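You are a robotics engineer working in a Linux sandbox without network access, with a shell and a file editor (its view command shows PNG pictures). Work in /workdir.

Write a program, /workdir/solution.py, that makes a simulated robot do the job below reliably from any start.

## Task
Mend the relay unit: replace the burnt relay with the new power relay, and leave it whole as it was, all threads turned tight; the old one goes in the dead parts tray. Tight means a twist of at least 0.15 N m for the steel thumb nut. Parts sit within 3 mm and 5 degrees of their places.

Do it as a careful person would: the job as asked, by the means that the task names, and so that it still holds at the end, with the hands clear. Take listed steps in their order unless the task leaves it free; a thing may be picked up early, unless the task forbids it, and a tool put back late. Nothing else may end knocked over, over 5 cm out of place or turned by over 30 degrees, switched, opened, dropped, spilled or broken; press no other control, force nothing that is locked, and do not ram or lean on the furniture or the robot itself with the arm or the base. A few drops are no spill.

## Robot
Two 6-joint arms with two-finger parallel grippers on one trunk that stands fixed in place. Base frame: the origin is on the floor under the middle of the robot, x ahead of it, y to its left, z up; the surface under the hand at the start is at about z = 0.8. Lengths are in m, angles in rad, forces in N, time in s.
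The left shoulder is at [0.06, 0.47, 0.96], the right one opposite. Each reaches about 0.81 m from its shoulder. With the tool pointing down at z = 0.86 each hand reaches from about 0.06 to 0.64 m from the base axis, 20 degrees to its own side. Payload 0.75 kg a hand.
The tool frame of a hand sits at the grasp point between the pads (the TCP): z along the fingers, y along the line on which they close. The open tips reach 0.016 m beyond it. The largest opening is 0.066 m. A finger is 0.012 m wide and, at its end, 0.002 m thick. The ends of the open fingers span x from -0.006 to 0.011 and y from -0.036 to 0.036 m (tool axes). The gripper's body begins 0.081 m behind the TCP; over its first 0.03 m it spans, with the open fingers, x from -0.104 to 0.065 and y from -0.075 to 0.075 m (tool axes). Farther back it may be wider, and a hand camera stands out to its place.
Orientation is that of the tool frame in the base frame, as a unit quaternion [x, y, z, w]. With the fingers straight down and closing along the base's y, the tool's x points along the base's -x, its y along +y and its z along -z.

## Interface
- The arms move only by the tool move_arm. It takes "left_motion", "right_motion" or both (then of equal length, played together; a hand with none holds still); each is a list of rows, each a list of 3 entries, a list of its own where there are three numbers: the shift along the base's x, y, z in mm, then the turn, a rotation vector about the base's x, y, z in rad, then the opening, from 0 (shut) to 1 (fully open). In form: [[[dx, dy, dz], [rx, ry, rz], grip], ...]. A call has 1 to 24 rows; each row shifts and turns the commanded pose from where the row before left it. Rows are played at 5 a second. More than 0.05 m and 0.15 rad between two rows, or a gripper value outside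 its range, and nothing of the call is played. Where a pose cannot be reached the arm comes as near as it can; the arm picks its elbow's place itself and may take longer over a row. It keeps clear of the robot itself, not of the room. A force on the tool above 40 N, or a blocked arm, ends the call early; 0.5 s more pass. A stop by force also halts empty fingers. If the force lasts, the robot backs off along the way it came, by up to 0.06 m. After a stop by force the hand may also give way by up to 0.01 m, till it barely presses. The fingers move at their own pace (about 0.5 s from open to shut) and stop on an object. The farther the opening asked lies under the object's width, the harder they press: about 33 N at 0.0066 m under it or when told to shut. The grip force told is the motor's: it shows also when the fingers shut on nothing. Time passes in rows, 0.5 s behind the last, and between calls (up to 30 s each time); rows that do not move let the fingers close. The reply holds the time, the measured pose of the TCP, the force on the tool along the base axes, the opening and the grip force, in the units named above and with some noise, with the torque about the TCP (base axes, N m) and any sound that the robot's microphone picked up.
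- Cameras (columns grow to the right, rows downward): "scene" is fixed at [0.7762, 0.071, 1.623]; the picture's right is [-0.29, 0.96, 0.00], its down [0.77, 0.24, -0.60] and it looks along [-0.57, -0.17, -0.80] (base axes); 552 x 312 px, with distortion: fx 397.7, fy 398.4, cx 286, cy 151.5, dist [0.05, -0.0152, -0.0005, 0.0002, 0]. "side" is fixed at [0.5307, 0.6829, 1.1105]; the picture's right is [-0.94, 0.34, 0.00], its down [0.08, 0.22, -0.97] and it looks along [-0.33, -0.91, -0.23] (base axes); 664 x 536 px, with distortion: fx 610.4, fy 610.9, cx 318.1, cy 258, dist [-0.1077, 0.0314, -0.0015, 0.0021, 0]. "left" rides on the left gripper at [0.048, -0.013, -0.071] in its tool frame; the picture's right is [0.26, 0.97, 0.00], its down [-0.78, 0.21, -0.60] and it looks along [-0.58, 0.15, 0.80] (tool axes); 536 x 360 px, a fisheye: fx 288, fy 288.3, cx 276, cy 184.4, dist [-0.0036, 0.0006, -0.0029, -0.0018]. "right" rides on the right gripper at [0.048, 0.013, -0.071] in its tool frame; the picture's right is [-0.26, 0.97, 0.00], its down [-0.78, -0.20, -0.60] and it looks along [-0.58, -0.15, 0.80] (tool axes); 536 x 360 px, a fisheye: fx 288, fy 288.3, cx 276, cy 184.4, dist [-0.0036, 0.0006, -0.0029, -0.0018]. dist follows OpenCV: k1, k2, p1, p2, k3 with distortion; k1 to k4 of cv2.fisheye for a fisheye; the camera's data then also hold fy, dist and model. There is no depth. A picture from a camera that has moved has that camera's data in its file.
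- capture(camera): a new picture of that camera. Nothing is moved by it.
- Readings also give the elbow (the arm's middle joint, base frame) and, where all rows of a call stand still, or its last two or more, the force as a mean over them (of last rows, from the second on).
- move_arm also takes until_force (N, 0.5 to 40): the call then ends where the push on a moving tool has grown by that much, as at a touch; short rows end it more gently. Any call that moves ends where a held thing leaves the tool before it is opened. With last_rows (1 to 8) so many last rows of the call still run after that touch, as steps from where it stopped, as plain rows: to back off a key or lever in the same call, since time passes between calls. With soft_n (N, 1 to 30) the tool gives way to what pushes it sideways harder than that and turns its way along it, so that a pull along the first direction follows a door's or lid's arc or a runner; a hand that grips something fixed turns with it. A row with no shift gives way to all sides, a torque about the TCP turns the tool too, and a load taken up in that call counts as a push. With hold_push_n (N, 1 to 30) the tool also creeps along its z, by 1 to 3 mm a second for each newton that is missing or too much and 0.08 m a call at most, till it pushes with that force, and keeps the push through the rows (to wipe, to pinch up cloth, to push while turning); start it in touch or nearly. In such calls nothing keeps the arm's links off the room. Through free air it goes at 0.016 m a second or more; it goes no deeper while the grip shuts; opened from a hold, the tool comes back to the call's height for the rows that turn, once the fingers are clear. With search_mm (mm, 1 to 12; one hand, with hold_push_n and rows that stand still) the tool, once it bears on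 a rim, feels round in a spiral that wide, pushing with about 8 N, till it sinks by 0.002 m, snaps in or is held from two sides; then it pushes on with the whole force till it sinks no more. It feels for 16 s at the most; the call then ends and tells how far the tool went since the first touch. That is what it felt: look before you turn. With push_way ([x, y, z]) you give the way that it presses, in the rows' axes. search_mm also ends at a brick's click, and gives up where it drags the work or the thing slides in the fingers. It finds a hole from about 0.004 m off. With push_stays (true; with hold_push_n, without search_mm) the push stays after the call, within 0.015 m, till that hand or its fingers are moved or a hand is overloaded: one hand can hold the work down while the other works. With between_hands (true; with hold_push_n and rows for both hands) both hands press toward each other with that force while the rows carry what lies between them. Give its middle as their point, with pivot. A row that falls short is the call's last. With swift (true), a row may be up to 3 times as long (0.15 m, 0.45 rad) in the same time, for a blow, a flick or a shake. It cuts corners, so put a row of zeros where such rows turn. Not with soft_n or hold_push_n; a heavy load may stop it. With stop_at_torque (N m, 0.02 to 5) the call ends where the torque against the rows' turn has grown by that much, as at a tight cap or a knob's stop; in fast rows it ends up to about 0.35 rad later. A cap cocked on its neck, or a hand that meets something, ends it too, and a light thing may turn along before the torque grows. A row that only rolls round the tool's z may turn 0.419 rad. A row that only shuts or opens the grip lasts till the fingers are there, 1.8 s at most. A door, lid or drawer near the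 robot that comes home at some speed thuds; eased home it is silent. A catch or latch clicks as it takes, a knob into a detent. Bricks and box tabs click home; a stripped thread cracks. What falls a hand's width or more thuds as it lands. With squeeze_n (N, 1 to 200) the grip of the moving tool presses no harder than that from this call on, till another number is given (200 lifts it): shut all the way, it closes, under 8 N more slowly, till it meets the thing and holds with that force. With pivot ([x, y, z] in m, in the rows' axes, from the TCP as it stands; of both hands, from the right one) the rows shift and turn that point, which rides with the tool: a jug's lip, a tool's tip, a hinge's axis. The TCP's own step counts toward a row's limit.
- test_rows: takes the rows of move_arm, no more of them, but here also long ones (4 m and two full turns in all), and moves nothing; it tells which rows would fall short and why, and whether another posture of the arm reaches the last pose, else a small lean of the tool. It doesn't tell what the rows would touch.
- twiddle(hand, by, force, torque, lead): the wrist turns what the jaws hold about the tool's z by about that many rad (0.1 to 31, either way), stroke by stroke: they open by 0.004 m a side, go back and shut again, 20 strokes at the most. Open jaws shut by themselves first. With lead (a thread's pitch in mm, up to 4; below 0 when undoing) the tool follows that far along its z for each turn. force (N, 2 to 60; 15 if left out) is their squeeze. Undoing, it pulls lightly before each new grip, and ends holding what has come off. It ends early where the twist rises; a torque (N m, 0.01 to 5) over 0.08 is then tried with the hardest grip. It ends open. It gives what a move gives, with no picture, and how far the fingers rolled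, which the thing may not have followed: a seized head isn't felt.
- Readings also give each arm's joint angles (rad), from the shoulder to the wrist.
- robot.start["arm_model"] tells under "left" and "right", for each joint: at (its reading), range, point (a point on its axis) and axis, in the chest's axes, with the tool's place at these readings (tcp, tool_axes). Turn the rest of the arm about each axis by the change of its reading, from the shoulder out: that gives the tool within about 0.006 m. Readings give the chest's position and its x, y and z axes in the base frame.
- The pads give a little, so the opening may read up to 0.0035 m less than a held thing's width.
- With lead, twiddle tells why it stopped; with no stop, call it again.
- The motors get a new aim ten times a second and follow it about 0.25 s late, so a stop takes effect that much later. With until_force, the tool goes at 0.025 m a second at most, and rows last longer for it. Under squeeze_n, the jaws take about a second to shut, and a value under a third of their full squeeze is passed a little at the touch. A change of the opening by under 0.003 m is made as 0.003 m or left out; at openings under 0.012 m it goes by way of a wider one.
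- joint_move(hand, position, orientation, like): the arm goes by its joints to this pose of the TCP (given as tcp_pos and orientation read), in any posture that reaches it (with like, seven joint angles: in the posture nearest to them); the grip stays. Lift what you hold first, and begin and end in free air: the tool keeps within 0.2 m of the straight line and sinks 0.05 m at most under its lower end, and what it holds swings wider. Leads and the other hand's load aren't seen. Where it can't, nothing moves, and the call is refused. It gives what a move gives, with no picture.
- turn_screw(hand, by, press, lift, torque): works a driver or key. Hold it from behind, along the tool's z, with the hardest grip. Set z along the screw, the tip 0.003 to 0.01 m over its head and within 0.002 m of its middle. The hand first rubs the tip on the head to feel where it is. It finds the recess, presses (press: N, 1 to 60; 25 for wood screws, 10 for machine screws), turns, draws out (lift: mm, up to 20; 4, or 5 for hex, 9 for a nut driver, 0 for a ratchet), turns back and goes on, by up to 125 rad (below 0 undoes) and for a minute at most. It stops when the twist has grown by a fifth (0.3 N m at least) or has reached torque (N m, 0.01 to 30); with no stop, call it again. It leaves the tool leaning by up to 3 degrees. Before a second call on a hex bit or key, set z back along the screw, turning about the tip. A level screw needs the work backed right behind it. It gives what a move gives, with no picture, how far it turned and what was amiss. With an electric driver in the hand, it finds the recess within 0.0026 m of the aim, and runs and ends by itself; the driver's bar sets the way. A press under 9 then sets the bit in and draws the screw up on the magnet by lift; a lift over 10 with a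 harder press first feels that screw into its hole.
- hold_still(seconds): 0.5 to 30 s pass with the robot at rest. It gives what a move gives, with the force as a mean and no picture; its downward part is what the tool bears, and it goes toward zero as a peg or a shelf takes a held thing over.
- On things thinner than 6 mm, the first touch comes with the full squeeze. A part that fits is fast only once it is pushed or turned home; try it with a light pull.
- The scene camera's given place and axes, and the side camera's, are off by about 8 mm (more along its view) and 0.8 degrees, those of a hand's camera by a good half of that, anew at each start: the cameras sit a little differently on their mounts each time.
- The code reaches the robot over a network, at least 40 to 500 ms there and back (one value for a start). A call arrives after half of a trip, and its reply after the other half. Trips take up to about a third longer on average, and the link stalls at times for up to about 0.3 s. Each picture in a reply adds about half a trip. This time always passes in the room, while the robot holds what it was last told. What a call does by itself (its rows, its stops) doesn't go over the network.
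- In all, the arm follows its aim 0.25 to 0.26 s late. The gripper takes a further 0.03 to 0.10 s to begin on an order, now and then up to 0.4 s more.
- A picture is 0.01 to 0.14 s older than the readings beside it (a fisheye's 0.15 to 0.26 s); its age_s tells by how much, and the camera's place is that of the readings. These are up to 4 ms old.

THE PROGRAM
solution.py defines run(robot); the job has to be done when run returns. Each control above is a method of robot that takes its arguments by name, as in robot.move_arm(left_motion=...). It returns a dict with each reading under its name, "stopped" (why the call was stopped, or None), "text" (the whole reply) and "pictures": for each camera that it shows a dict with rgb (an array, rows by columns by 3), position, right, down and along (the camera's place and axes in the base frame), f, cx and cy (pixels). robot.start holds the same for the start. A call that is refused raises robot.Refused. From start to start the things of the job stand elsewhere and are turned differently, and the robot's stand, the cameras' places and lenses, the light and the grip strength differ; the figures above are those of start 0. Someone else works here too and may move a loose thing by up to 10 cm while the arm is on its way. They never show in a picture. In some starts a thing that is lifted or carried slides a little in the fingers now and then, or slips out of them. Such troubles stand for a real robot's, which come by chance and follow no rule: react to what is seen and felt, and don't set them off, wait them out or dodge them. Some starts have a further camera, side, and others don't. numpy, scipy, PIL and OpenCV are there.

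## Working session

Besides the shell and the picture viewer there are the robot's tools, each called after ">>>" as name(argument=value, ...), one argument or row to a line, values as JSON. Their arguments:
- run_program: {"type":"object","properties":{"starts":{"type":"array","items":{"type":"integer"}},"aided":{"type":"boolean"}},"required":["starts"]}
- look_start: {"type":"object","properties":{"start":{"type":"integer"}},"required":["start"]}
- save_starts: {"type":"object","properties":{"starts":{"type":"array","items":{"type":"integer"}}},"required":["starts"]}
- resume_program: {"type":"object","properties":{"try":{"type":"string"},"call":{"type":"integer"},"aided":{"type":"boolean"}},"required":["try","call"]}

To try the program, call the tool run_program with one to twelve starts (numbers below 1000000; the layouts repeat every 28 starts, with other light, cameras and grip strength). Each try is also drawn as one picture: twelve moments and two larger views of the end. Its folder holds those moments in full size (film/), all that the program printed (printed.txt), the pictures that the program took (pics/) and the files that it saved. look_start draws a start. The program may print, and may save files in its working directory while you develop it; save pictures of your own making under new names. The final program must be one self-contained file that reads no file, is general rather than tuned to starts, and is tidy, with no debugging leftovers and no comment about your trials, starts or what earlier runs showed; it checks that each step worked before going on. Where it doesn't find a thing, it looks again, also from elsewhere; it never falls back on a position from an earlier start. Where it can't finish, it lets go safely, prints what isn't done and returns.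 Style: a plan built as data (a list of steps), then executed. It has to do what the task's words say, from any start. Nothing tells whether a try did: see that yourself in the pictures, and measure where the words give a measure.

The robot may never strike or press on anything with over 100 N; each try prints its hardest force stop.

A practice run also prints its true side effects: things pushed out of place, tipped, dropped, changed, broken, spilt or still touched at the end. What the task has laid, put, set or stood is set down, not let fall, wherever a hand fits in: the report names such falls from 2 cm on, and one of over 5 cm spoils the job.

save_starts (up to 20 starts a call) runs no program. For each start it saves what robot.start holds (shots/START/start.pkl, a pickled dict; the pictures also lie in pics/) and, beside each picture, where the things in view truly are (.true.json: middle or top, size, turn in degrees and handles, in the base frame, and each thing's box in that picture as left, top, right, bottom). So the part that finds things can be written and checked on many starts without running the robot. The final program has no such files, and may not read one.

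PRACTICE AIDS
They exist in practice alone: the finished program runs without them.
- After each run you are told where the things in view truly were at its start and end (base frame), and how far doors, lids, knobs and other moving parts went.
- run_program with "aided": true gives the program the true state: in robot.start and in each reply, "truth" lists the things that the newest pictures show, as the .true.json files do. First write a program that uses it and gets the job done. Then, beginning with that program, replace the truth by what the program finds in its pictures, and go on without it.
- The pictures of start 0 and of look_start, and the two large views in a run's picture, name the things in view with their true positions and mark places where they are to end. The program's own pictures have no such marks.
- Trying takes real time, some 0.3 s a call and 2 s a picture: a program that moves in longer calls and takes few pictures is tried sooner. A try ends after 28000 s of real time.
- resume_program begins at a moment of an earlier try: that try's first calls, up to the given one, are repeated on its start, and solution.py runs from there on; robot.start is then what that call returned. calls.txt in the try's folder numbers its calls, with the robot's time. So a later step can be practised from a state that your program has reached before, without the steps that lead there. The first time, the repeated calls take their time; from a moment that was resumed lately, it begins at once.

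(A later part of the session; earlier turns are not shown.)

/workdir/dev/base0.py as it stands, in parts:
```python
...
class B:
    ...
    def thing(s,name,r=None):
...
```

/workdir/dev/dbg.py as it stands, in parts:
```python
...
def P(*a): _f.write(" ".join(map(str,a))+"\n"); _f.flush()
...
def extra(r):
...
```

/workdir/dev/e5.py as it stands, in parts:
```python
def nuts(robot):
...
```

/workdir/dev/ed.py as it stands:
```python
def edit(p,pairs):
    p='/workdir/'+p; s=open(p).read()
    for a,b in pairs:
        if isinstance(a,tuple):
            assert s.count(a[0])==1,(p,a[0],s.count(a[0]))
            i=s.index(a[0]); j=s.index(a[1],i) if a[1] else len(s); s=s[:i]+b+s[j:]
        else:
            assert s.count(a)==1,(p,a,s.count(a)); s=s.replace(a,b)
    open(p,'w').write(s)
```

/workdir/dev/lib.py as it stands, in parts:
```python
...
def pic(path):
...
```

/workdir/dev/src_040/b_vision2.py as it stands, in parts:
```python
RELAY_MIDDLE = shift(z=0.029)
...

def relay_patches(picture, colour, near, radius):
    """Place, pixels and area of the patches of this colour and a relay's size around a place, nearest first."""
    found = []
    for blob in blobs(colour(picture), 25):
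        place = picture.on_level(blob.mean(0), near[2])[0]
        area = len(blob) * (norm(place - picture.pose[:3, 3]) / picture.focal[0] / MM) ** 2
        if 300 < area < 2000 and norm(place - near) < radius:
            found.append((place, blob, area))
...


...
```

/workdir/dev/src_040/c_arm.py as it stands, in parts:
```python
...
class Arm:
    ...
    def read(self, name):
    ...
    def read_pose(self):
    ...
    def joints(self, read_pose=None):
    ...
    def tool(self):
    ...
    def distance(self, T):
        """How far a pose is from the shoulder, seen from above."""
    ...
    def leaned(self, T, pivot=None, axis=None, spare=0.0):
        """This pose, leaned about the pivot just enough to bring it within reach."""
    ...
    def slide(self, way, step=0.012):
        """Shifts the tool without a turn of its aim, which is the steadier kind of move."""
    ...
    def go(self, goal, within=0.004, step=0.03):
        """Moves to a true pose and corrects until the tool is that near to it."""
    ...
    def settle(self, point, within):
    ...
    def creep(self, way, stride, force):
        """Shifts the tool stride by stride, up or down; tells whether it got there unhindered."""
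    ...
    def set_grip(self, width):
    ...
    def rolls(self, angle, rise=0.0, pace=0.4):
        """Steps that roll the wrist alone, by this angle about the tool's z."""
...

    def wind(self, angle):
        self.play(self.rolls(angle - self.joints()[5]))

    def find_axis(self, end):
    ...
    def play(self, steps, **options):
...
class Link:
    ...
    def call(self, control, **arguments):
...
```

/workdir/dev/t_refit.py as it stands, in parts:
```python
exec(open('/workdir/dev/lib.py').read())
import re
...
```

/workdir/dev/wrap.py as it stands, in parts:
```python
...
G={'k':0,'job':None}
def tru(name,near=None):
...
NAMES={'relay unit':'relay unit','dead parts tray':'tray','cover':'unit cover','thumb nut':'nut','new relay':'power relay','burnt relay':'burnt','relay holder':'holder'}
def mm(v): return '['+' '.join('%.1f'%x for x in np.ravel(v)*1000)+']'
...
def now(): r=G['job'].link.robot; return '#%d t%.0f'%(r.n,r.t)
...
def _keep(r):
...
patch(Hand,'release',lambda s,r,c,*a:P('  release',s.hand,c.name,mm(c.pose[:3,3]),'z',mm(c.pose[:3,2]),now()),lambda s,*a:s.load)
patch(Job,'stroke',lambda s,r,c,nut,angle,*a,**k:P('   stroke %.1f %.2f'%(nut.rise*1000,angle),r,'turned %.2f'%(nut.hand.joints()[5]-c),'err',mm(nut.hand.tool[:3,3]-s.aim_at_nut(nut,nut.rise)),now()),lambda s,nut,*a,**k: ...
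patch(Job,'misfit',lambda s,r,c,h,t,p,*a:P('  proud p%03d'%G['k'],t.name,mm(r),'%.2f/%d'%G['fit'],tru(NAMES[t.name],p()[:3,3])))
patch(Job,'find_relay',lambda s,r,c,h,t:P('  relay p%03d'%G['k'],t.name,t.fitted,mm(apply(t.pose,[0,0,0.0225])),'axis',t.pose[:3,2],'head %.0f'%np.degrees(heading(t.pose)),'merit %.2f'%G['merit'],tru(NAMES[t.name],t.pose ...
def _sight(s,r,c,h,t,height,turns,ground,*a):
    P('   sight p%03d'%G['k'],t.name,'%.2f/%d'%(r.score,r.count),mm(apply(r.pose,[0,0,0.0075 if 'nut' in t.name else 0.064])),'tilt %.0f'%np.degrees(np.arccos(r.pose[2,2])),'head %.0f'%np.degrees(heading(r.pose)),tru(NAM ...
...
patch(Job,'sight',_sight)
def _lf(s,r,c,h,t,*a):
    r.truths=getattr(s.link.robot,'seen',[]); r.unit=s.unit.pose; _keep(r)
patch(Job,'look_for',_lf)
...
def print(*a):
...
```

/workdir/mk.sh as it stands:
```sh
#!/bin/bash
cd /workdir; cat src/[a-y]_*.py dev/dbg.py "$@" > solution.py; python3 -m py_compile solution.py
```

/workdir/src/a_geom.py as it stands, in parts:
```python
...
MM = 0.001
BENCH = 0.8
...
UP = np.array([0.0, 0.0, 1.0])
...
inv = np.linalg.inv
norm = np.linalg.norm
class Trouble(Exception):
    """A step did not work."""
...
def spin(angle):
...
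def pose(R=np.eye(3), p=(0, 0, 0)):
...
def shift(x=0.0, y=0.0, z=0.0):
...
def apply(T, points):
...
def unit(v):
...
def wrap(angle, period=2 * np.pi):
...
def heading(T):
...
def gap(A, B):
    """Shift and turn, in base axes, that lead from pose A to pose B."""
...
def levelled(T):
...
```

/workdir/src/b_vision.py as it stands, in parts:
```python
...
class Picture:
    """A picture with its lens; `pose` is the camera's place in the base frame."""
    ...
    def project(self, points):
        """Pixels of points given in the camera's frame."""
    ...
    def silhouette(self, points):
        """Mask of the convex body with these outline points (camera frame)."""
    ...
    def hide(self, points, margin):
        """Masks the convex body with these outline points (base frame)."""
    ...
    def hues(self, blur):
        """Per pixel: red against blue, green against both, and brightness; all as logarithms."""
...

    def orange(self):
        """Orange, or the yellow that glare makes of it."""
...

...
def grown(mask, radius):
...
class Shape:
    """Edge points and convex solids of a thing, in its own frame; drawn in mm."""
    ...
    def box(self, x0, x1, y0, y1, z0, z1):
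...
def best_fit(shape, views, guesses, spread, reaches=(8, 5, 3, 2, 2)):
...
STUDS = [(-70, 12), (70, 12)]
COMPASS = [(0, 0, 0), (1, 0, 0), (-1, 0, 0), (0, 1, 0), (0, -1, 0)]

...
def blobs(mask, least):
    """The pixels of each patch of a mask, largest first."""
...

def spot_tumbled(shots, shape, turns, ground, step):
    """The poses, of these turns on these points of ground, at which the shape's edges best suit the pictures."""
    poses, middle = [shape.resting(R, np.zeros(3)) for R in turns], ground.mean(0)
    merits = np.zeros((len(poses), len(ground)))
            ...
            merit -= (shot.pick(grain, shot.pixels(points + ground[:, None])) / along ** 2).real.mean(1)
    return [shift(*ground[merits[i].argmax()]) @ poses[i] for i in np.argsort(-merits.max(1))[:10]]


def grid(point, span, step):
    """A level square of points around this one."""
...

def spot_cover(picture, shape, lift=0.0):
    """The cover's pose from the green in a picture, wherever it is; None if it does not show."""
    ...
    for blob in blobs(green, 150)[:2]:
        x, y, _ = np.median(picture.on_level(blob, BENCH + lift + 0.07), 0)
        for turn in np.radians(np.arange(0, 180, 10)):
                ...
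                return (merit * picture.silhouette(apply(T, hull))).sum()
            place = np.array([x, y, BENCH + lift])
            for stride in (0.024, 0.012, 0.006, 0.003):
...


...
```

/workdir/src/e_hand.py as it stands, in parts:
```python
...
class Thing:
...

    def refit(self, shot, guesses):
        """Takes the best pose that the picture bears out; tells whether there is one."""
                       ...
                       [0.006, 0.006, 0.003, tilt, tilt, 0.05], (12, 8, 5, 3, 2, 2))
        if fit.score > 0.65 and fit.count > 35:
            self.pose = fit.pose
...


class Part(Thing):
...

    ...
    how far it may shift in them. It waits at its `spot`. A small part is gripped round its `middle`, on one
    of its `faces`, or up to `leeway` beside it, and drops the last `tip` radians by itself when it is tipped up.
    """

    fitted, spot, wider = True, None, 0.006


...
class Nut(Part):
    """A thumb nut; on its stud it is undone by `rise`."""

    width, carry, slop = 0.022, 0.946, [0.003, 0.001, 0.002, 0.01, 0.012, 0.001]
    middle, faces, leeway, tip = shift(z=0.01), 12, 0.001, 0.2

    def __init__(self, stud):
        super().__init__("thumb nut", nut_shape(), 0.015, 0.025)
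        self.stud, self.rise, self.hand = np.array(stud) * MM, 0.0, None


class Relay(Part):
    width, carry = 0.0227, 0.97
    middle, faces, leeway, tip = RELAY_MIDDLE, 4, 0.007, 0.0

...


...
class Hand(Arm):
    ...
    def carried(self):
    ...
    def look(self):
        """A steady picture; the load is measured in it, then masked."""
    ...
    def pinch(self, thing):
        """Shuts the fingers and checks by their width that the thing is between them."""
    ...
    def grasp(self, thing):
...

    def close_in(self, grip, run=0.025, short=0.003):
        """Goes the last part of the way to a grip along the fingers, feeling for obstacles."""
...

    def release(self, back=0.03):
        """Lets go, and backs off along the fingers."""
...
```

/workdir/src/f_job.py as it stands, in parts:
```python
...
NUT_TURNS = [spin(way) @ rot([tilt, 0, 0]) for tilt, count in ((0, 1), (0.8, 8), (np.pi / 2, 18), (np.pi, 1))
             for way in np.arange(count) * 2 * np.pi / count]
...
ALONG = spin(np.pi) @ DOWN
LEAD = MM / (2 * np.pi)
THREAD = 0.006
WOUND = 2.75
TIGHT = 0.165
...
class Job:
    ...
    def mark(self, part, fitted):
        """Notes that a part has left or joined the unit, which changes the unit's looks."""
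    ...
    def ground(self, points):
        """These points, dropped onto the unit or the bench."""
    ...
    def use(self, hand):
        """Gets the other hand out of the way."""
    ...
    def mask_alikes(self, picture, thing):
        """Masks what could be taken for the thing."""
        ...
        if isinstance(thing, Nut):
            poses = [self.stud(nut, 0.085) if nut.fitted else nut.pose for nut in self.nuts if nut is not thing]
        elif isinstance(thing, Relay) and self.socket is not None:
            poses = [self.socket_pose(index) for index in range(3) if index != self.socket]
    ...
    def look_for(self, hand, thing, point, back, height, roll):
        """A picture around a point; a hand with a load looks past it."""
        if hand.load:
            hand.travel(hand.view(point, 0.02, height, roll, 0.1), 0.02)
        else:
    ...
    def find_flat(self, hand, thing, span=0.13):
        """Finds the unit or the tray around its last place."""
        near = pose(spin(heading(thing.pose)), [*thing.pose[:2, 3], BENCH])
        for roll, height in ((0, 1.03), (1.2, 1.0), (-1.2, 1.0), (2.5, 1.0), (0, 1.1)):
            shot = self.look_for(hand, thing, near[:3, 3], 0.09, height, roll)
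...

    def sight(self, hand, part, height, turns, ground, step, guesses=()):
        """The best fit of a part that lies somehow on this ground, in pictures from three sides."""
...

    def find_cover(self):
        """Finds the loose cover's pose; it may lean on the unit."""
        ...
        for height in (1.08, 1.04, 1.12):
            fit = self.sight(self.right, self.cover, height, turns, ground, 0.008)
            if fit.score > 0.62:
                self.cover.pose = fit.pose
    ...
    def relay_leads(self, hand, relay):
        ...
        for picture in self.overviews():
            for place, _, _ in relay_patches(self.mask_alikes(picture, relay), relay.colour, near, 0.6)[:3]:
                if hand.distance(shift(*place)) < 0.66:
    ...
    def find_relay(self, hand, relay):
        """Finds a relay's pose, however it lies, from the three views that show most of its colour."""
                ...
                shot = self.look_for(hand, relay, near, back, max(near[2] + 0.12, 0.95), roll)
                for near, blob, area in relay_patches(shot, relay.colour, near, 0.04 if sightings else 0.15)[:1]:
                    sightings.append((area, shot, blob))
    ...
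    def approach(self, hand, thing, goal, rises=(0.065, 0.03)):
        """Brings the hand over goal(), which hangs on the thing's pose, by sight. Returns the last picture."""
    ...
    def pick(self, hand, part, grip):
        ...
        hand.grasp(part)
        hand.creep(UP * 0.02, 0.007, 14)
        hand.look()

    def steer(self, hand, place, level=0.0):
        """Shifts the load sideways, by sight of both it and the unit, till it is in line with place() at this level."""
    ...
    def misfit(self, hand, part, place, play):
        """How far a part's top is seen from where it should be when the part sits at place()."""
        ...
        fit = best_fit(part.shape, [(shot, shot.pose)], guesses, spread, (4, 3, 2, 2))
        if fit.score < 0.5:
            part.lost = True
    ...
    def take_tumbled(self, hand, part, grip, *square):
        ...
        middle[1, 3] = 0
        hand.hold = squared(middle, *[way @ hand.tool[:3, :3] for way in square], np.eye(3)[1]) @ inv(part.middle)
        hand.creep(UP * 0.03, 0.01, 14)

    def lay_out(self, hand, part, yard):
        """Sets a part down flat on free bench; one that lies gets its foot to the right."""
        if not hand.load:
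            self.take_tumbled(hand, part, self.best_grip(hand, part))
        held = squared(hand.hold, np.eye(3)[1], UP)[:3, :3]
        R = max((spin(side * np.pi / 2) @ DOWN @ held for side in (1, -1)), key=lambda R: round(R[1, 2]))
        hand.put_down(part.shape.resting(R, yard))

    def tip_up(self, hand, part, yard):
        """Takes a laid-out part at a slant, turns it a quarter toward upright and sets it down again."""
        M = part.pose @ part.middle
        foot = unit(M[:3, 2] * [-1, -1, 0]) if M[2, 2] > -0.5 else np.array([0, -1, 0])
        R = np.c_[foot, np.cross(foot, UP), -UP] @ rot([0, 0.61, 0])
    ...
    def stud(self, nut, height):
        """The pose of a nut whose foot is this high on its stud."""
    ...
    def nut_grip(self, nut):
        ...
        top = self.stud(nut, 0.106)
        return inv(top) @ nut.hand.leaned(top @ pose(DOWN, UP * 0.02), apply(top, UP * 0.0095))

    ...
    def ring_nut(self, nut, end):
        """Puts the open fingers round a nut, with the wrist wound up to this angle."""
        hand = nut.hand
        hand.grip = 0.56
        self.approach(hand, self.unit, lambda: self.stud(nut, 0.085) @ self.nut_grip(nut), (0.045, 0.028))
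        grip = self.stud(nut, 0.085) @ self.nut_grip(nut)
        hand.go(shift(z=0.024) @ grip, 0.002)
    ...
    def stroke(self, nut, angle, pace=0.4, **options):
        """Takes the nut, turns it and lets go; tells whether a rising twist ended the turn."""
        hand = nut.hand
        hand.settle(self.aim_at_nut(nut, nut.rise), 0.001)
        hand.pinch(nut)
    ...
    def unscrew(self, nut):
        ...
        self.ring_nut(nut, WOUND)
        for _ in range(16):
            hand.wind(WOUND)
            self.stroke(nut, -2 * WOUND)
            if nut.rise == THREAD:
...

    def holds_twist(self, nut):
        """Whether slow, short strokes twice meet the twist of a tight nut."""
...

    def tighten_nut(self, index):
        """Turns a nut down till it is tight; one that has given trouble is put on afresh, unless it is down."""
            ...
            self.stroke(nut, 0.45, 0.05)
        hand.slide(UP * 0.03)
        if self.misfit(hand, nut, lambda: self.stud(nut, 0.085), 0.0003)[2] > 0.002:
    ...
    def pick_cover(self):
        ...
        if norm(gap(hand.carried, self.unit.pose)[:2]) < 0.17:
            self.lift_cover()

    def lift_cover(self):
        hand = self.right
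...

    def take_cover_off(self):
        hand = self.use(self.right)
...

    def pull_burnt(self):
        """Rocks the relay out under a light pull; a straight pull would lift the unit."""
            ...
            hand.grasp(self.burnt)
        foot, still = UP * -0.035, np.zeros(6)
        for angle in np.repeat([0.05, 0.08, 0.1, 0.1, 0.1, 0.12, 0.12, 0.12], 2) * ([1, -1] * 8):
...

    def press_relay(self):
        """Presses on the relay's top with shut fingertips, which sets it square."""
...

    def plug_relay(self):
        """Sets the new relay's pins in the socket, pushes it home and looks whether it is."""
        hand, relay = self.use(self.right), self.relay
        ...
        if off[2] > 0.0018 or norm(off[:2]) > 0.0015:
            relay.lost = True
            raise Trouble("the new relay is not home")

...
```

```bash
cd /workdir && cut -c1-170 runs/026_start15/log.txt | head -30; cat dev/e16.py | head -40; cut -c1-150 runs/023_start15/log.txt | head -26
```

```text
[-100.0, -100.0, -100.0]
-0.3 0.03 0.08 [1.37 0.08 0.16] -17.3 -0.08 -0.07 [-2.1 -2.3 -0.7] 0.0218 [] [-100.0, -83.0, -100.0]
-0.3 0.03 0.12 [0.56 0.   1.33] -17.5 -0.1 -0.06 [-2.3 -4.1  1.6] 0.0224 [] [-100.0, -63.0, -100.0]
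-0.3 0.03 0.16 [-0.93 -0.89  0.21] -17.3 -0.05 -0.13 [ 0.3 -0.7 -1. ] 0.0221 [] [-100.0, -47.0, -100.0]
-0.3 0.03 0.2 [1.2  0.21 2.68] -17.2 -0.01 -0.07 [-4.4 -4.5 -0.1] 0.0221 [] [-100.0, -27.0, -100.0]
-0.3 0.03 0.2 [-0.71 -0.72 -0.95] -17.4 -0.06 -0.08 [ 1.4  1.7 -0.9] 0.0224 [] [-100.0, -10.0, -100.0]
0.5 0.05 0.1 [ 0.76 -0.12  0.26] 29.2 0.1 0.09 [-3.5 -3.8  0.6] 0.0224 [] [-100.0, -38.0, -100.0]
0.5 0.05 0.13 [ 2.54 -1.32  0.13] 29.0 0.06 0.11 [-4.5 -6.9  0.3] 0.0224 [] [-100.0, -64.0, -100.0]
0.5 0.05 0.16 [-0.18  0.27 -0.25] 29.3 0.01 0.14 [ 5.7  5.1 -0.2] 0.0224 [] [-100.0, -92.0, -100.0]
0.5 0.05 0.18 [-2.6   1.96 -0.05] 29.1 0.11 0.25 [7.1 6.6 0.3] 0.0218 [] [-100.0, -113.0, -100.0]
0.5 0.05 0.2 [-1.28  0.3  -0.2 ] 14.6 0.05 -0.22 [-2.8 -1.4 -0.1] 0.0218 ['stopped in row 7 (ri'] [-100.0, -122.0, -100.0]
0.5 0.05 0.22 [-2.48  1.57  0.55] 29.4 0.09 0.18 [2.9 2.9 0.4] 0.0218 [] [-100.0, -124.0, -100.0]
0.5 0.05 0.22 [-3.17  1.15  0.58] 18.9 -0.03 -0.27 [ 1.1  1.2 -0.1] 0.0218 ['stopped in row 8 (ri'] [-100.0, -124.0, -100.0]
-0.3 0.03 0.3 [1.92 0.13 0.75] -17.0 0.06 -0.24 [-0.9 -0.4  1.6] 0.0221 [] [-100.0, -115.0, -100.0]
-0.3 0.03 0.3 [ 0.12 -0.81 -0.03] -17.2 -0.05 -0.12 [0.5 1.6 0.2] 0.0224 [] [-100.0, -98.0, -100.0]
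[1, 0, 0] [ 323.24 -112.12  904.38] [13.4 17.7 -0.4] [-0.23  0.1  -0.06] 0.0125 [] [('relay', [0.322, -0.113, 0.849], -100.0, 0)]
[1, 0, 0] [ 322.3  -114.57  904.55] [16.8 24.3 -0.4] [-0.1   0.2  -0.14] 0.0125 [] [('relay', [0.321, -0.115, 0.849], -100.0, 0)]
[1, 0, 0] [ 318.41 -121.1   904.71] [14.8 24.1 -0.3] [ 0.02  0.2  -0.16] 0.0125 [] [('relay', [0.317, -0.121, 0.849], -100.0, 0)]
[1, 0, 0] [ 314.7  -127.42  904.82] [14.2 24.4  0.2] [-0.14  0.12 -0.08] 0.0125 [] [('relay', [0.313, -0.127, 0.849], -100.0, 0)]
[1, 0, 0] [ 310.3  -135.34  904.84] [12.8 24.4  0.2] [-0.15  0.17 -0.04] 0.0125 [] [('relay', [0.309, -0.135, 0.849], -99.0, 0)]
[1, 0, 0] [ 307.82 -140.56  904.69] [12.3 24.4 -0.1] [-0.09  0.1  -0.05] 0.0125 [] [('relay', [0.306, -0.14, 0.849], -99.0, 0)]
[1, 0, 0] [ 305.14 -147.48  904.84] [11.1 24.2 -0.4] [ 0.11  0.18 -0.07] 0.0125 [] [('relay', [0.303, -0.146, 0.849], -99.0, 0)]
[0, -1, 0] [ 304.21 -151.59  904.97] [14.8 21.5  0.7] [ 0.02  0.24 -0.01] 0.0125 [] [('relay', [0.303, -0.151, 0.849], -100.0, 0)]
[0, -1, 0] [ 303.49 -155.51  904.92] [17.  20.8  0.5] [ 0.03  0.22 -0.04] 0.0125 [] [('relay', [0.302, -0.155, 0.849], -101.0, 0)]
[0, -1, 0] [ 300.44 -160.03  904.92] [18.5 17.4  0.6] [-0.05  0.17  0.02] 0.0125 [] [('relay', [0.299, -0.158, 0.849], -101.0, 0)]
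[0, -1, 0] [ 297.47 -160.95  905.87] [20.6 16.6  0.3] [-0.08 -0.01  0.08] 0.0125 [] [('relay', [0.297, -0.159, 0.85], -102.0, 1)]
[0, -1, 0] [ 292.88 -162.77  906.59] [19.7 13.2 -5.6] [ 0.   -0.11 -0.02] 0.0125 [] [('relay', [0.293, -0.161, 0.85], -102.0, 2)]
[0, -1, 0] [ 288.9  -163.79  907.32] [20.7 11.1 -3.9] [ 0.14 -0.21  0.15] 0.0125 [] [('relay', [0.29, -0.162, 0.851], -102.0, 3)]
[0, -1, 0] [ 284.83 -163.83  908.29] [22.7 10.8 -2.4] [-0.21 -0.26  0.14] 0.0125 [] [('relay', [0.287, -0.163, 0.852], -102.0, 4)]
[-0.7, 0.7, 0] [ 284.1  -163.71  908.35] [ 9.7 -6.6 -2.3] [ 0.42 -0.41 -0.02] 0.0125 [] [('relay', [0.286, -0.163, 0.852], -102.0, 4)]
def run(robot):
    d=pickle.load(open('/workdir/runs/013_start15/s1.pkl','rb')); L=Link(robot); A=restore(L,d['A']); U=d['U']; Z=np.zeros(6); n=apply(U,[0.07,0.012,0.103]); A.axis=A.read_pose()[:3,2]
    def st(): return [x[2] for x in tr(robot,['steel thumb nut','relay unit'])]
    P(st())
    for a,pace,tq in((-0.3,0.03,0.08),(-0.3,0.03,0.12),(-0.3,0.03,0.16),(-0.3,0.03,0.2),(-0.3,0.03,0.2),(0.5,0.05,0.1),(0.5,0.05,0.13),(0.5,0.05,0.16),(0.5,0.05,0.18),(0.5,0.05,0.2),(0.5,0.05,0.22),(0.5,0.05,0.22),(-0.3,0.03,0.3),(-0.3,0.03,0.3)):
        A.set_grip(0.033); A.lag*=0; A.go(pose(spin(0)@DOWN,n),0.0006); A.axis=A.read_pose()[:3,2]; A.play(A.rolls(np.sign(a)*0.1)); A.set_grip(0); q=A.read('joint angles')[6]; t0=A.read('wrist_torque')[2]
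        A.play(A.rolls(a,pace=pace),stop_at_torque=tq)
        P(a,pace,tq,(A.tool[:3,3]-n)*1000,'%.1f'%np.degrees(A.read('joint angles')[6]-q),t0,A.read('wrist_torque')[2],A.read('force'),A.width,[x[:20] for x in extra(L.reply)],st())
    A.set_grip(0.033); A.slide(UP*0.04); R=spin(heading(U)+np.pi)@DOWN
    A.go(pose(R,apply(U,[0,0,0.14]))); A.go(pose(R,apply(U,[0,0,0.104])),0.001); A.set_grip(0)
    for w in([1,0,0],[0,-1,0],[-0.7,0.7,0]):
        for i in range(7):
            s=U[:3,:3]@w*0.008; A.play([np.r_[s/2,0,0,0]]*2); P(w,A.tool[:3,3]*1000,A.read('force'),A.read('wrist_torque'),A.width,extra(L.reply),tr(robot,['relay unit']))
t t 761.8 p [ 321.9  -186.3   901.56] F [-2.4, -2.2, 5.3] T [0.23, -0.07, 0.11] w 0.0224 32.9 roll 1.684 None []
[('steel', [0.319, -0.187, 0.892], -171.0, 0), ('relay', [0.319, -0.116, 0.849], -100.0, 0)]
0 [ 321.91 -186.3   901.56] 1.745 [-0.01  0.    0.11] [-3.1 -2.9  5.3] 0.0224 []
1 [ 321.91 -186.3   901.56] 1.805 [ 0.08 -0.13  0.17] [-4.4 -3.5  5.7] 0.0224 []
2 [ 321.81 -186.4   901.56] 1.861 [ 0.05 -0.1   0.14] [-3.4 -3.4  3.9] 0.0224 []
[('steel', [0.319, -0.187, 0.892], 179.0, 0), ('relay', [0.319, -0.116, 0.849], -100.0, 0)]
3 [ 321.7  -186.4   901.55] 1.922 [-0.01 -0.04  0.13] [-3.  -2.5  5.1] 0.0224 []
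4 [ 321.71 -186.39  901.56] 1.981 [ 0.04 -0.08  0.13] [-4.6 -4.5  4.2] 0.0224 []
5 [ 321.61 -186.4   901.56] 2.044 [ 0.04 -0.11  0.17] [-3.5 -2.9  4.6] 0.0224 []
[('steel', [0.319, -0.187, 0.892], 168.0, 0), ('relay', [0.319, -0.116, 0.849], -100.0, 0)]
6 [ 321.62 -186.49  901.56] 2.101 [ 0.01 -0.12  0.16] [-4.9 -2.4  4.8] 0.0224 []
7 [ 321.51 -186.49  901.56] 2.161 [-0.01  0.03  0.13] [-3.1 -3.4  5.2] 0.0224 []
8 [ 321.4  -186.5   901.55] 2.232 [-0.17  0.18  0.06] [-2.7 -2.2  4.5] 0.0224 []
[('steel', [0.319, -0.187, 0.892], 158.0, 0), ('relay', [0.319, -0.116, 0.849], -100.0, 0)]
9 [ 321.39 -186.4   901.54] 2.283 [0.03 0.11 0.14] [-2.8 -3.2  4.6] 0.0224 []
10 [ 321.21 -186.39  901.55] 2.344 [-0.02  0.1   0.18] [-2.7 -4.5  4.5] 0.0224 []
11 [ 321.2  -186.3   901.55] 2.403 [0.   0.06 0.21] [-5.6 -4.5  4.4] 0.0224 []
[('steel', [0.319, -0.187, 0.892], 149.0, 0), ('relay', [0.319, -0.116, 0.849], -100.0, 0)]
12 [ 321.11 -186.2   901.56] 2.466 [-0.05  0.08  0.18] [-3.3 -3.4  2.1] 0.0224 []
13 [ 321.1  -185.9   901.56] 2.522 [-0.06  0.11  0.16] [-3.2 -3.7  1.7] 0.0221 []
14 [ 321.19 -185.4   901.47] 2.587 [-0.13  0.14  0.19] [-3.2 -1.3  3.4] 0.0221 []
[('steel', [0.319, -0.187, 0.892], 143.0, 0), ('relay', [0.319, -0.116, 0.849], -100.0, 0)]
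15 [ 321.4  -184.91  901.39] 2.642 [-0.09  0.01  0.15] [-1.8 -1.9  4.1] 0.0218 []
16 [ 321.29 -184.9   901.47] 2.704 [ 0.14 -0.2   0.2 ] [-6.  -5.1  0.2] 0.0218 []
17 [ 321.4  -184.9   901.38] 2.756 [-0.05  0.07  0.21] [-1.8 -1.9  2.9] 0.0218 []
[('steel', [0.319, -0.187, 0.892], 138.0, 0), ('relay', [0.319, -0.116, 0.849], -100.0, 0)]
```

```bash
cd /workdir && cp -r src dev/src_043 && python3 - <<'E'
exec(open('dev/ed.py').read())
edit('src/b_vision.py',[
('''    def orange(self):''','''    def steel(self):
        warm, green, light = self.hues(0.8)
        return (np.abs(warm) < 0.25) & (np.abs(green) < 0.06) & (light > 0.3) & ~self.hidden

    def orange(self):'''),
(('def spot_tumbled(','    poses, middle'),'''def fit_tumbled(shots, shape, turns, ground, step, reaches, guesses=()):
    """The best fit of a shape that rests, with one of these turns, on one of these points of ground."""
'''),
('''    return [shift(*ground[merits[i].argmax()]) @ poses[i] for i in np.argsort(-merits.max(1))[:10]]
''','''    guesses = [shift(*ground[merits[i].argmax()]) @ poses[i] for i in np.argsort(-merits.max(1))[:10]] + list(guesses)
    return best_fit(shape, [(shot, shot.pose) for shot in shots], guesses, [step] * 3 + [0.1] * 3, reaches)


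def steel_contrast(shots, points):
    """By how much the share of steel is greater within a body's outline than round it."""
    counts = np.zeros((2, 2))
    for shot in shots:
        inside, steel = shot.silhouette(apply(inv(shot.pose), points)) > 0, shot.steel()
        counts += [[steel[zone].sum(), (~shot.hidden[zone]).sum()] for zone in (inside, grown(inside, 7) & ~grown(inside, 2))]
    within, around = counts[:, 0] / (counts[:, 1] + 1)
    return within - around
'''),
])
edit('src/b_vision2.py',[
('''def relay_patches(picture, colour, near, radius):
    """Place, pixels and area of the patches of this colour and a relay's size around a place, nearest first."""
''','''def patches_of(picture, part, near, radius):
    """Place, pixels and area of the patches of a part's colour and size around a place, nearest first."""
'''),
('blobs(colour(picture), 25)','blobs(part.colour(picture), 25)'),
('if 300 < area < 2000 and','if part.areas[0] < area < part.areas[1] and'),
])
edit('src/e_hand.py',[
(('    def refit(self, shot, guesses):','        if fit.score > 0.65'),'''    def standing(self, T):
        return pose(spin(heading(T)), [*T[:2, 3], BENCH])

    def refit(self, shot, guesses):
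        """Takes the best pose that the picture bears out; tells whether there is one."""
        tilt = 0.04 if self.lost else 0.007
        guesses = [shift(*way) @ self.standing(T) for T in guesses for way in np.multiply(COMPASS, 0.004)]
        fit = best_fit(self.shape, [(shot, shot.pose)], guesses, [0.006, 0.006, 0.003, tilt, tilt, 0.05])
'''),
('''    of its `faces`, or up to `leeway` beside it, and drops the last `tip` radians by itself when it is tipped up.
    """

    fitted, spot, wider = True, None, 0.006
''','''    of its `faces`, or up to `leeway` beside it, and drops the last `tip` radians by itself when it is tipped up;
    its `colour` shows as a patch whose size lies between its `areas` (square mm).
    """

    fitted, spot, wider = True, None, 0.006

    def standing(self, T):
        return T if self.lost else levelled(T)
'''),
('''    middle, faces, leeway, tip = shift(z=0.01), 12, 0.001, 0.2
''','''    middle, faces, leeway, tip, areas = shift(z=0.01), 12, 0.001, 0.2, (180, 800)
'''),
('''        self.stud, self.rise, self.hand = np.array(stud) * MM, 0.0, None
''','''        self.stud, self.rise, self.hand, self.colour = np.array(stud) * MM, 0.0, None, Picture.steel
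'''),
('middle, faces, leeway, tip = RELAY_MIDDLE, 4, 0.007, 0.0','middle, faces, leeway, tip, areas = RELAY_MIDDLE, 4, 0.007, 0.0, (300, 2000)'),
('''    def close_in(self, grip''','''    def lift(self, height):
        """Lifts the load just taken; one that sticks is set back and let go."""
        start, part = self.tool[2, 3], self.load
        if not self.creep(UP * height, 0.008, 14):
            self.creep(UP * (start - self.tool[2, 3]), 0.005, 5)
            self.release()
            part.lost = True
            raise Trouble(f"the {part.name} sticks")

    def close_in(self, grip'''),
])
edit('src/f_job.py',[
('''        near = pose(spin(heading(thing.pose)), [*thing.pose[:2, 3], BENCH])
''','''        near = thing.standing(thing.pose)
'''),
('''            poses = [self.stud(nut, 0.085) if nut.fitted else nut.pose for nut in self.nuts if nut is not thing]
''','''            poses = [self.stud(nut, 0.085) if nut.fitted else nut.pose for nut in self.nuts if nut is not thing]
'''),
(('    def sight(self, hand, part','    def find_cover'),'''    def look_round(self, hand, part, point, back, height):
        """Pictures of a point from three sides."""
        turn = self.chance.uniform(-0.4, 0.4)
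        return [self.look_for(hand, part, point, back, height, turn + roll) for roll in (-1.7, 0, 1.7)]

    def nut_leads(self, nut):
        """Where a nut may rest, and within what span: its stud, lone patches of its colour, the tray."""
        last = self.stud(nut, 0.085)[:3, 3] if nut.fitted else nut.pose[:3, 3]
        if nut.fitted:
            yield last, 0.01
        for way in np.multiply(COMPASS, 0.15):
            near = np.r_[last[:2], BENCH] + way
            if nut.hand.distance(shift(*near)) < 0.64 and near[0] > 0.22:
                shots = self.look_round(nut.hand, nut, near, 0.04, 1.03)
                places = [(place - UP * 0.011) for shot in shots for level in (0.011, 0.096)
                          for place, _, _ in patches_of(shot, nut, np.r_[last[:2], BENCH + level], 0.3)[:3]]
                for place in sorted(places, key=lambda place: norm((place - last)[:2]))[:9]:
                    if abs(self.ground(place)[2] - place[2]) < 0.01:
                        yield place, 0.016
            if not way.any() and norm((self.tray.pose[:3, 3] - last)[:2]) < 0.2:
                yield apply(self.tray.pose, UP * 0.005), 0.06

    def find_nut(self, nut):
        """Finds a nut's pose, however it lies; it may sit on its stud."""
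        self.find_flat(nut.hand, self.unit)
        on_stud, searched = [self.stud(nut, height) for height in (0.085, 0.088, 0.091, 0.096)], []
        for near, span in self.nut_leads(nut):
            if nut.hand.distance(shift(*near)) > 0.66 or any(norm(near - place) < 0.012 for place in searched):
                continue
            searched.append(near)
            low = near[2] < BENCH + 0.04
            shots = self.look_round(nut.hand, nut, near, 0.02, 0.95 if low else 0.985)
            for shot in shots * low:
                shot.hide(apply(self.unit.pose, COVER_HULL), 2)
            fit = fit_tumbled(shots, nut.shape, NUT_TURNS, grid(near, span, 0.002), 0.002, (4, 3, 2, 2),
                              () if low else on_stud)
            nut.pose, last = fit.pose, nut.pose
            contrast = 0.4 if self.in_tray(nut) else steel_contrast(shots, apply(fit.pose, nut.shape.points))
            if fit.count > 60 and fit.score + contrast / 2 > 0.85:
                off = gap(on_stud[0], fit.pose)
                nut.rise, nut.lost = np.clip(off[2], 0, THREAD), False
                return self.mark(nut, norm(off[:2]) < 0.004 and abs(off[2]) < 0.009 and fit.pose[2, 2] > 0.95)
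            nut.pose = last
        raise Trouble("the thumb nut is not to be seen")

'''),
('''            fit = self.sight(self.right, self.cover, height, turns, ground, 0.008)
''','''            shots = self.look_round(self.right, self.cover, ground.mean(0), 0.06, height)
            fit = fit_tumbled(shots, self.cover.shape, turns, ground, 0.008, (12, 8, 5, 3, 2, 2))
'''),
('relay_patches(self.mask_alikes(picture, relay), relay.colour, near, 0.6)','patches_of(self.mask_alikes(picture, relay), relay, near, 0.6)'),
('relay_patches(shot, relay.colour, near,','patches_of(shot, relay, near,'),
('''        hand.creep(UP * 0.02, 0.007, 14)
        hand.look()''','''        hand.lift(0.02)
        hand.look()'''),
('''inv(part.middle)
        hand.creep(UP * 0.03, 0.01, 14)''','''inv(part.middle)
        hand.lift(0.03)'''),
('if fit.score < 0.5:','if fit.score < 0.4:'),
(('''            self.lift_cover()

    def lift_cover''','    def take_cover_off'),'''            hand.lift(BENCH + 0.087 - hand.carried[2, 3])

'''),
('''            self.lift_cover()
        elif''','''            hand.lift(0.087)
        elif'''),
('''apply(top, UP * 0.0095))''','''apply(top, UP * 0.0095), spare=0.006)'''),
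('''        hand = nut.hand
        hand.settle(self.aim_at_nut(nut, nut.rise), 0.001)
        hand.pinch(nut)''','''        hand = nut.hand
        self.unit.refit(hand.look(), [self.unit.pose])
        hand.settle(self.aim_at_nut(nut, nut.rise), 0.001)
        hand.pinch(nut)'''),
(('    def holds_twist','    def tighten_nut'),'''    def run_down(self, nut):
        """Long strokes till the nut is nearly down; on a tight one they would roll the fingers off."""
        while nut.rise > 0.0002:
            nut.hand.wind(-WOUND)
            if self.stroke(nut, min(2 * WOUND, nut.rise / LEAD - 0.6), stop_at_torque=0.1):
                return

    def twist_tight(self, nut):
        """Short, slow strokes till two have met the twist of a tight nut, and two more with all the fingers' hold."""
        hand, met = nut.hand, 0
        for _ in range(24):
            hand.wind(-0.4)
            hand.wind(-0.3)
            met += self.stroke(nut, 0.5, 0.05, stop_at_torque=TIGHT) if met < 2 else 1 + self.stroke(nut, 0.45, 0.05)
            if met == 4:
                return
        raise Trouble("the nut does not get tight")

'''),
(('''        for _ in range(16):
            hand.wind(-WOUND)''','        hand.slide(UP * 0.03)'),'''        self.run_down(nut)
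        self.twist_tight(nut)
'''),
(('    def pull_burnt','        foot, still'),'''    def take_seated(self, relay):
        """Grips a relay that sits in the socket."""
        hand, grip = self.right, pose(ALONG, UP * 0.043)
        hand.grip = 0.62
        self.approach(hand, self.unit, lambda: self.socket_pose() @ grip)
        relay.pose = self.socket_pose()
        hand.close_in(hand.leaned(relay.pose @ grip))
        hand.grasp(relay)

    def pull_burnt(self):
        """Rocks the relay out under a light pull; a straight pull would lift the unit."""
        hand = self.use(self.right)
        if self.burnt.lost:
            self.find_relay(hand, self.burnt)
        if not self.burnt.fitted:
            return
        if not hand.load:
            self.take_seated(self.burnt)
'''),
(('    def press_relay','    def plug_relay'),''),
('''pushes it home and looks whether it is."""''','''pushes it home, tries it with a light pull and sets it square."""'''),
(('''        if hand.load:
            self.steer(hand, self.socket_pose''','''            relay.lost = True
            raise Trouble("the new relay is not home")'''),'''        if not hand.load:
            self.take_seated(relay)
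        self.steer(hand, self.socket_pose, 0.035)
        hand.creep(UP * (self.socket_pose()[2, 3] - 0.001 - hand.carried[2, 3]), 0.003, 30)
        if hand.creep(UP * 0.007, 0.003, 5):
            raise Trouble("the socket does not hold the new relay")
        self.steer(hand, self.socket_pose, 0.035)
        hand.release(0.04)
        if norm(self.misfit(hand, relay, self.socket_pose, 0.001)) > 0.002:
'''),
])
edit('src/b_vision.py',[
('''COMPASS = [''','''COVER_HULL = np.array(list(product((-90, 90), (-60, 60), (24, 85)))) * MM
COMPASS = ['''),
])
E
grep -n "hull" src/b_vision.py; grep -n "in_tray" src/f_job.py
```

```text
93:        hull = cv2.convexHull(np.rint(self.project(points)).astype(np.int32))
94:        return cv2.fillConvexPoly(mask, hull, 1)
284:            hull = (corners[:, None] * shares + corners * (1 - shares)).reshape(-1, 3)
285:            mask = mask | picture.silhouette(apply(inv(mount), hull))
420:    hull, guesses = Shape(10).box(-90, 90, -60, 60, 24, 85).points, []
427:                return (merit * picture.silhouette(apply(T, hull))).sum()
441:    hull, best = Shape(10).box(-90, 90, -60, 60, 24, 85).points, (-np.inf,)
446:            corners = np.rint(picture.project(apply(guess, hull)) / 2 + 40).astype(np.int32)
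162:            contrast = 0.4 if self.in_tray(nut) else steel_contrast(shots, apply(fit.pose, nut.shape.points))
706:    def in_tray(self, part):
719:                if self.in_tray(burnt) and self.crowding(burnt, grip) > 0.002:
```

```bash
cd /workdir && python3 - <<'E'
exec(open('dev/ed.py').read())
edit('src/b_vision.py',[
('''COVER_HULL = np.array(list(product((-90, 90), (-60, 60), (24, 85)))) * MM
''','''COVER_HULL = Shape(10).box(-90, 90, -60, 60, 24, 85).points
'''),
('hull, guesses = Shape(10).box(-90, 90, -60, 60, 24, 85).points, []\n    merit = np.where','guesses, merit = [], np.where'),
('picture.silhouette(apply(T, hull))','picture.silhouette(apply(T, COVER_HULL))'),
('hull, best = Shape(10).box(-90, 90, -60, 60, 24, 85).points, (-np.inf,)','best = (-np.inf,)'),
('picture.project(apply(guess, hull))','picture.project(apply(guess, COVER_HULL))'),
('def spot_cover(picture, shape, lift=0.0):','def spot_cover(picture, shape):'),
('BENCH + lift + 0.07','BENCH + 0.07'),('[x, y, BENCH + lift]','[x, y, BENCH]'),
])
edit('src/c_arm.py',[
('''    def wind(self, angle):
        self.play(self.rolls(angle - self.joints()[5]))
''','''    def wind(self, *angles):
        """Rolls the wrist to each of these angles in turn."""
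        self.play([step for turn in np.diff([self.joints()[5], *angles]) for step in self.rolls(turn)])
'''),
])
edit('src/f_job.py',[
('''        """Takes the nut, turns it and lets go; tells whether a rising twist ended the turn."""
        hand = nut.hand
''','''        """Winds back, takes the nut, turns it and lets go; tells whether a rising twist ended the turn."""
        hand = nut.hand
        hand.wind(-angle / 2 - 0.1 * np.sign(angle), -angle / 2)
'''),
('''            hand.wind(WOUND)
            self.stroke(nut, -2''','''            self.stroke(nut, -2'''),
(('    def run_down','    def tighten_nut'),'''    def screw_down(self, nut):
        """Long strokes would roll the fingers off a tight nut, so the last ones are short and slow."""
        met, stiff = 0, False
        for _ in range(32):
            if nut.rise > 0.0002 and not stiff:
                stiff = self.stroke(nut, min(2 * WOUND, nut.rise / LEAD - 0.6), stop_at_torque=0.1)
            else:
                stiff = self.stroke(nut, 0.5, 0.05, stop_at_torque=TIGHT)
                met += stiff
            if met == 2:
                self.stroke(nut, 0.45, 0.05)
                self.stroke(nut, 0.45, 0.05)
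                return
        raise Trouble("the nut does not get tight")

'''),
('''        self.run_down(nut)
        self.twist_tight(nut)
''','''        self.screw_down(nut)
'''),
])
edit('dev/wrap.py',[
(("def _sight(s,r","def _lf("),'''_ft=fit_tumbled
def fit_tumbled(shots,shape,turns,ground,*a):
    r=_ft(shots,shape,turns,ground,*a); nut=len(turns)==len(NUT_TURNS); name='thumb nut' if nut else 'cover'
    P('   sight p%03d'%G['k'],name,'%.2f/%d'%(r.score,r.count),'contrast %.2f'%steel_contrast(shots,apply(r.pose,shape.points)),mm(apply(r.pose,[0,0,0.0075 if nut else 0.064])),'tilt %.0f'%np.degrees(np.arccos(r.pose[2,2])),'head %.0f'%np.degrees(heading(r.pose)),tru(NAMES[name],r.pose[:3,3]),now())
    shot=G['shot']; shot.fit=r.pose; shot.shape=(shape.points,shape.ways,shape.solids); shot.ground=ground; _keep(shot); return r
'''),
("'turned %.2f'%(nut.hand.joints()[5]-c)","'to %.2f'%(nut.hand.joints()[5]+angle/2)"),
("r.unit=s.unit.pose; _keep(r)","r.unit=s.unit.pose; r.last=t.pose; _keep(r)"),
])
E
cat > dev/x.py <<'E'
def yaws(job,nut):
    nut.hand.look(); p=job.stud(nut,0.085)[:3,3]; return tru('nut',p)+tru('relay unit')
def measure(job,index):
    nut=job.nuts[index]; h=job.use(nut.hand); job.ring_nut(nut,-WOUND); P('TWIST as found',yaws(job,nut))
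    for tq in (0.1,0.1,0.13,0.15,0.165,0.165,None,None,0.2,0.23):
        r=job.stroke(nut,0.5,0.05,**({'stop_at_torque':tq} if tq else {})); P('TWIST',tq,r,yaws(job,nut))
    h.wind(0); h.settle(job.aim_at_nut(nut,0),0.001)
    r=h.link.call('twiddle',hand=h.hand,by=0.6,torque=0.2,lead=1.0,force=33); P('TWIST twiddle',[x[:400] for x in extra(r) if not x.startswith('truth')],r[h.hand+'_grip_force'])
    h.axis=h.read_pose()[:3,2]; h.set_grip(0.037); P('TWIST after',yaws(job,nut)); h.slide(UP*0.03)
PLAN=[PLAN[0],PLAN[1],PLAN[3],('measure',measure,1),PLAN[4],PLAN[5],PLAN[12],PLAN[13],PLAN[14],PLAN[15],PLAN[16]]
DROPS={4:(0.01,0.2),5:(0.01,0.2),6:(0.1,0.3),8:(0.1,0.3)}
E
./mk.sh dev/wrap.py dev/x.py && python3 dev/lint.py | tail; sed -n '/def nut_leads/,/not to be seen/p' src/f_job.py | awk 'length>120'; cat > /tmp/a.py <<'E'
exec(open('/workdir/dev/lib.py').read())
nut=Nut(STUDS[0])
for r,ks in (('043_start20',(56,57,58,62,63,64)),('040_start3',(77,78,79,80,81,82)),('040_start7',(54,55,56)),('043_start13',(118,119,120)),('043_start5',(100,101,102)),('043_start22',(94,95,96))):
    S=[pic(r+'/p%03d'%k) for k in ks]
    for s in S:
        T=[np.array(t['centre']) for t in s.truths if 'nut' in t['name']]
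        out=[]
        for level in (0.011,0.096):
            for p,b,a in patches_of(s,nut,np.r_[s.pose[:2,3],BENCH+level],0.4): out.append('%s a%d%s'%(np.round(p*1000).astype(int),a,'*' if T and min(norm(p-t) for t in T)<0.02 else ''))
        print(r,s.k,out)
    s=S[-1]; print('   contrast',steel_contrast(S[-3:],apply(s.fit,nut.shape.points)))
E
python3 /tmp/a.py
```

```text
unused local point in look_round
unused local back in look_round
unused local height in look_round
unused local turn in look_round
unused local last in find_cover
unused local shot in find_burnt
unused globals set()
unknown attrs ['Refused', 'as_matrix', 'as_rotvec', 'capture', 'fun', 'normal', 'start', 'undistortPoints', 'uniform', 'x']
unused attrs []
long lines [499, 667] total 2057
043_start20 56 ['[ 348 -115  811] a658', '[ 222 -131  811] a570', '[ 418 -277  811] a542', '[ 569 -262  811] a377', '[ 342 -455  811] a191', '[ 373 -101  896] a216', '[ 301 -110  896] a187', '[ 304 -169  896] a453', '[ 482 -347  896] a332', '[ 191 -292  896] a275', '[ 556 -426  896] a243']
043_start20 57 ['[ 418 -279  811] a686', '[ 483 -260  811] a395', '[ 451 -129  811] a295*', '[ 543 -477  811] a333', '[ 390 -262  896] a246', '[ 454 -287  896] a403', '[342 -83 896] a318', '[ 541 -394  896] a235']
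043_start20 58 ['[ 420 -280  811] a684', '[ 453 -132  811] a282*', '[ 323 -371  811] a223', '[ 314 -407  811] a468', '[ 310 -151  811] a349', '[ 457 -279  896] a234', '[363 -82 896] a459']
043_start20 62 ['[ 418 -278  811] a639', '[ 335 -427  811] a323', '[ 411 -235  896] a225', '[ 294 -204  896] a693', '[ 482 -383  896] a463', '[ 558 -492  896] a449']
043_start20 63 ['[ 353 -402  811] a486', '[ 417 -280  811] a610', '[ 485 -259  811] a526', '[ 369 -289  896] a215', '[ 409 -276  896] a185']
043_start20 64 ['[ 419 -283  811] a588', '[ 327 -386  811] a562', '[ 480 -259  811] a196', '[ 454 -135  811] a195*', '[ 135 -354  811] a282', '[464 -51 811] a243', '[228 -93 811] a576', '[ 429 -326  896] a203', '[ 375 -387  896] a194', '[ 314 -396  896] a290', '[ 317 -214  896] a199', '[495 -81 896] a383', '[362 -88 896] a338', '[319 -77 896] a276']
   contrast -0.13559122020297387
040_start3 77 ['[503 433 811] a233', '[371 409 811] a195', '[381 319 811] a753*', '[263 475 811] a180', '[229 257 811] a248', '[420 351 896] a388']
040_start3 78 ['[384 317 811] a600*', '[307  22 811] a192', '[379 337 896] a310', '[677 364 896] a198']
040_start3 79 ['[383 317 811] a628*', '[397 296 896] a323']
040_start3 80 ['[383 316 811] a552*', '[482 196 811] a477', '[231 291 811] a623', '[232 514 811] a390', '[415 343 896] a200', '[323 328 896] a225', '[322 160 896] a579']
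040_start3 81 ['[384 317 811] a575*', '[550 588 811] a779', '[353 347 896] a206', '[251 262 896] a652', '[218 280 896] a465', '[461 446 896] a504', '[452 510 896] a280', '[591 523 896] a303']
040_start3 82 ['[383 318 811] a614*', '[358 282 896] a219', '[498 551 896] a551', '[389 620 896] a431']
   contrast 0.8734043268239785
040_start7 54 ['[ 387 -239  811] a644', '[ 492 -343  811] a476*', '[ 576 -430  811] a315', '[ 540 -565  811] a279', '[ 426 -234  896] a234', '[ 518 -355  896] a422', '[ 224 -351  896] a707', '[ 600 -494  896] a528', '[ 519 -555  896] a237', '[ 563 -582  896] a480', '[ 526 -616  896] a202']
040_start7 55 ['[ 402 -381  811] a568', '[ 494 -343  811] a533*', '[ 386 -241  811] a628', '[ 553 -401  811] a512', '[ 596 -222  811] a462', '[ 678 -429  811] a483', '[ 393 -376  896] a206', '[ 448 -352  896] a193', '[ 383 -291  896] a228', '[ 483 -388  896] a186', '[ 526 -613  896] a354']
040_start7 56 ['[ 556 -403  811] a252', '[ 493 -341  811] a458*', '[ 670 -426  811] a394', '[ 778 -428  811] a440', '[ 386 -241  811] a344', '[ 567 -155  811] a742', '[ 536 -433  896] a404', '[ 539 -339  896] a796', '[ 554 -277  896] a265', '[ 556 -188  896] a625']
   contrast 0.7945226685806366
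043_start13 118 ['[ 326 -162  811] a774', '[ 369 -287  811] a632', '[ 428 -324  811] a441', '[ 315 -149  896] a413*', '[ 346 -240  896] a338', '[ 389 -267  896] a236', '[ 472 -404  896] a397']
043_start13 119 ['[ 368 -287  811] a660', '[ 426 -319  811] a228', '[ 606 -455  811] a201', '[ 590 -481  811] a417', '[ 348 -286  896] a341', '[ 502 -271  896] a659', '[ 472 -441  896] a667', '[ 508 -425  896] a215', '[ 566 -437  896] a292']
043_start13 120 ['[ 368 -287  811] a663', '[ 217 -194  811] a775', '[258  -6 811] a694', '[220  -6 811] a780', '[ 142 -465  811] a664', '[ 395 -274  896] a335', '[ 288 -208  896] a392', '[ 311 -146  896] a440*', '[317 -74 896] a351', '[290 -74 896] a394', '[ 235 -401  896] a336', '[290  -6 896] a338', '[ 215 -411  896] a182']
   contrast 0.7361028089387177
043_start5 100 ['[ 361 -185  811] a482', '[ 432 -195  811] a385', '[230 -30 896] a388', '[273 -18 896] a362', '[288 -96 896] a397*', '[ 315 -118  896] a189', '[409  22 896] a671', '[ 423 -278  896] a181', '[ 509 -209  896] a245']
043_start5 101 ['[ 362 -184  811] a638', '[314  69 811] a734', '[ 306 -176  896] a256', '[289 -93 896] a385*', '[275 -15 896] a295', '[ 422 -270  896] a488', '[ 552 -327  896] a597']
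043_start5 102 ['[333 -42 811] a222', '[239 159 811] a221', '[285 -93 896] a453*', '[268 -20 896] a350', '[239 -38 896] a376']
   contrast 0.739493585535071
043_start22 94 ['[423  -7 811] a187', '[437 -23 896] a425*', '[406 -90 896] a374']
043_start22 95 ['[ 406 -181  811] a734', '[441 -25 896] a369*', '[398 -90 896] a324', '[ 485 -222  896] a215']
043_start22 96 ['[377 -73 811] a336', '[ 540 -222  811] a604', '[395 -99 896] a467', '[442 -21 896] a390*', '[ 470 -164  896] a260*']
   contrast 0.7339252908756889
```

```bash
cd /workdir && python3 - <<'E'
exec(open('dev/ed.py').read())
edit('src/f_job.py',[
(('    def nut_leads','    def find_nut'),'''    def steel_patches(self, nut, shots, last):
        """Where lone patches of a nut's colour lie; first those that are near its last place and show often."""
        places = [place - UP * 0.011 for shot in shots for level in (0.011, 0.096)
                  for place, _, _ in patches_of(shot, nut, np.r_[last[:2], BENCH + level], 0.3)]
        places = [place for place in places if abs(self.ground(place)[2] - place[2]) < 0.01]
        return sorted(places, key=lambda place: norm((place - last)[:2])
                      - 0.1 * sum(norm(place - other) < 0.012 for other in places))[:9]

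    def nut_leads(self, nut):
        """Where a nut may rest, and within what span: on its stud, at a patch of its colour, in the tray."""
        last = self.stud(nut, 0.085)[:3, 3] if nut.fitted else nut.pose[:3, 3]
        if nut.fitted:
            yield last, 0.01
        for count, near in enumerate(np.r_[last[:2], BENCH] + np.multiply(COMPASS, 0.15)):
            if nut.hand.distance(shift(*near)) < 0.64 and near[0] > 0.22:
                for place in self.steel_patches(nut, self.look_round(nut.hand, nut, near, 0.04, 1.03), last):
                    yield place, 0.016
            if count == 0 and norm((self.tray.pose[:3, 3] - last)[:2]) < 0.2:
                yield apply(self.tray.pose, UP * 0.005), 0.06

'''),
('contrast = 0.4 if','contrast = 0.6 if'),
('contrast / 2 > 0.85','contrast / 2 > 0.93'),
('''for nut in self.nuts if nut is not thing]
        elif''','''for nut in self.nuts if nut is not thing]
            if not self.relay.fitted:
                picture.hide(apply(self.relay.pose, self.relay.shape.points), 3)
        elif'''),
])
E
./mk.sh dev/wrap.py dev/x.py
```

```text
(no output)
```

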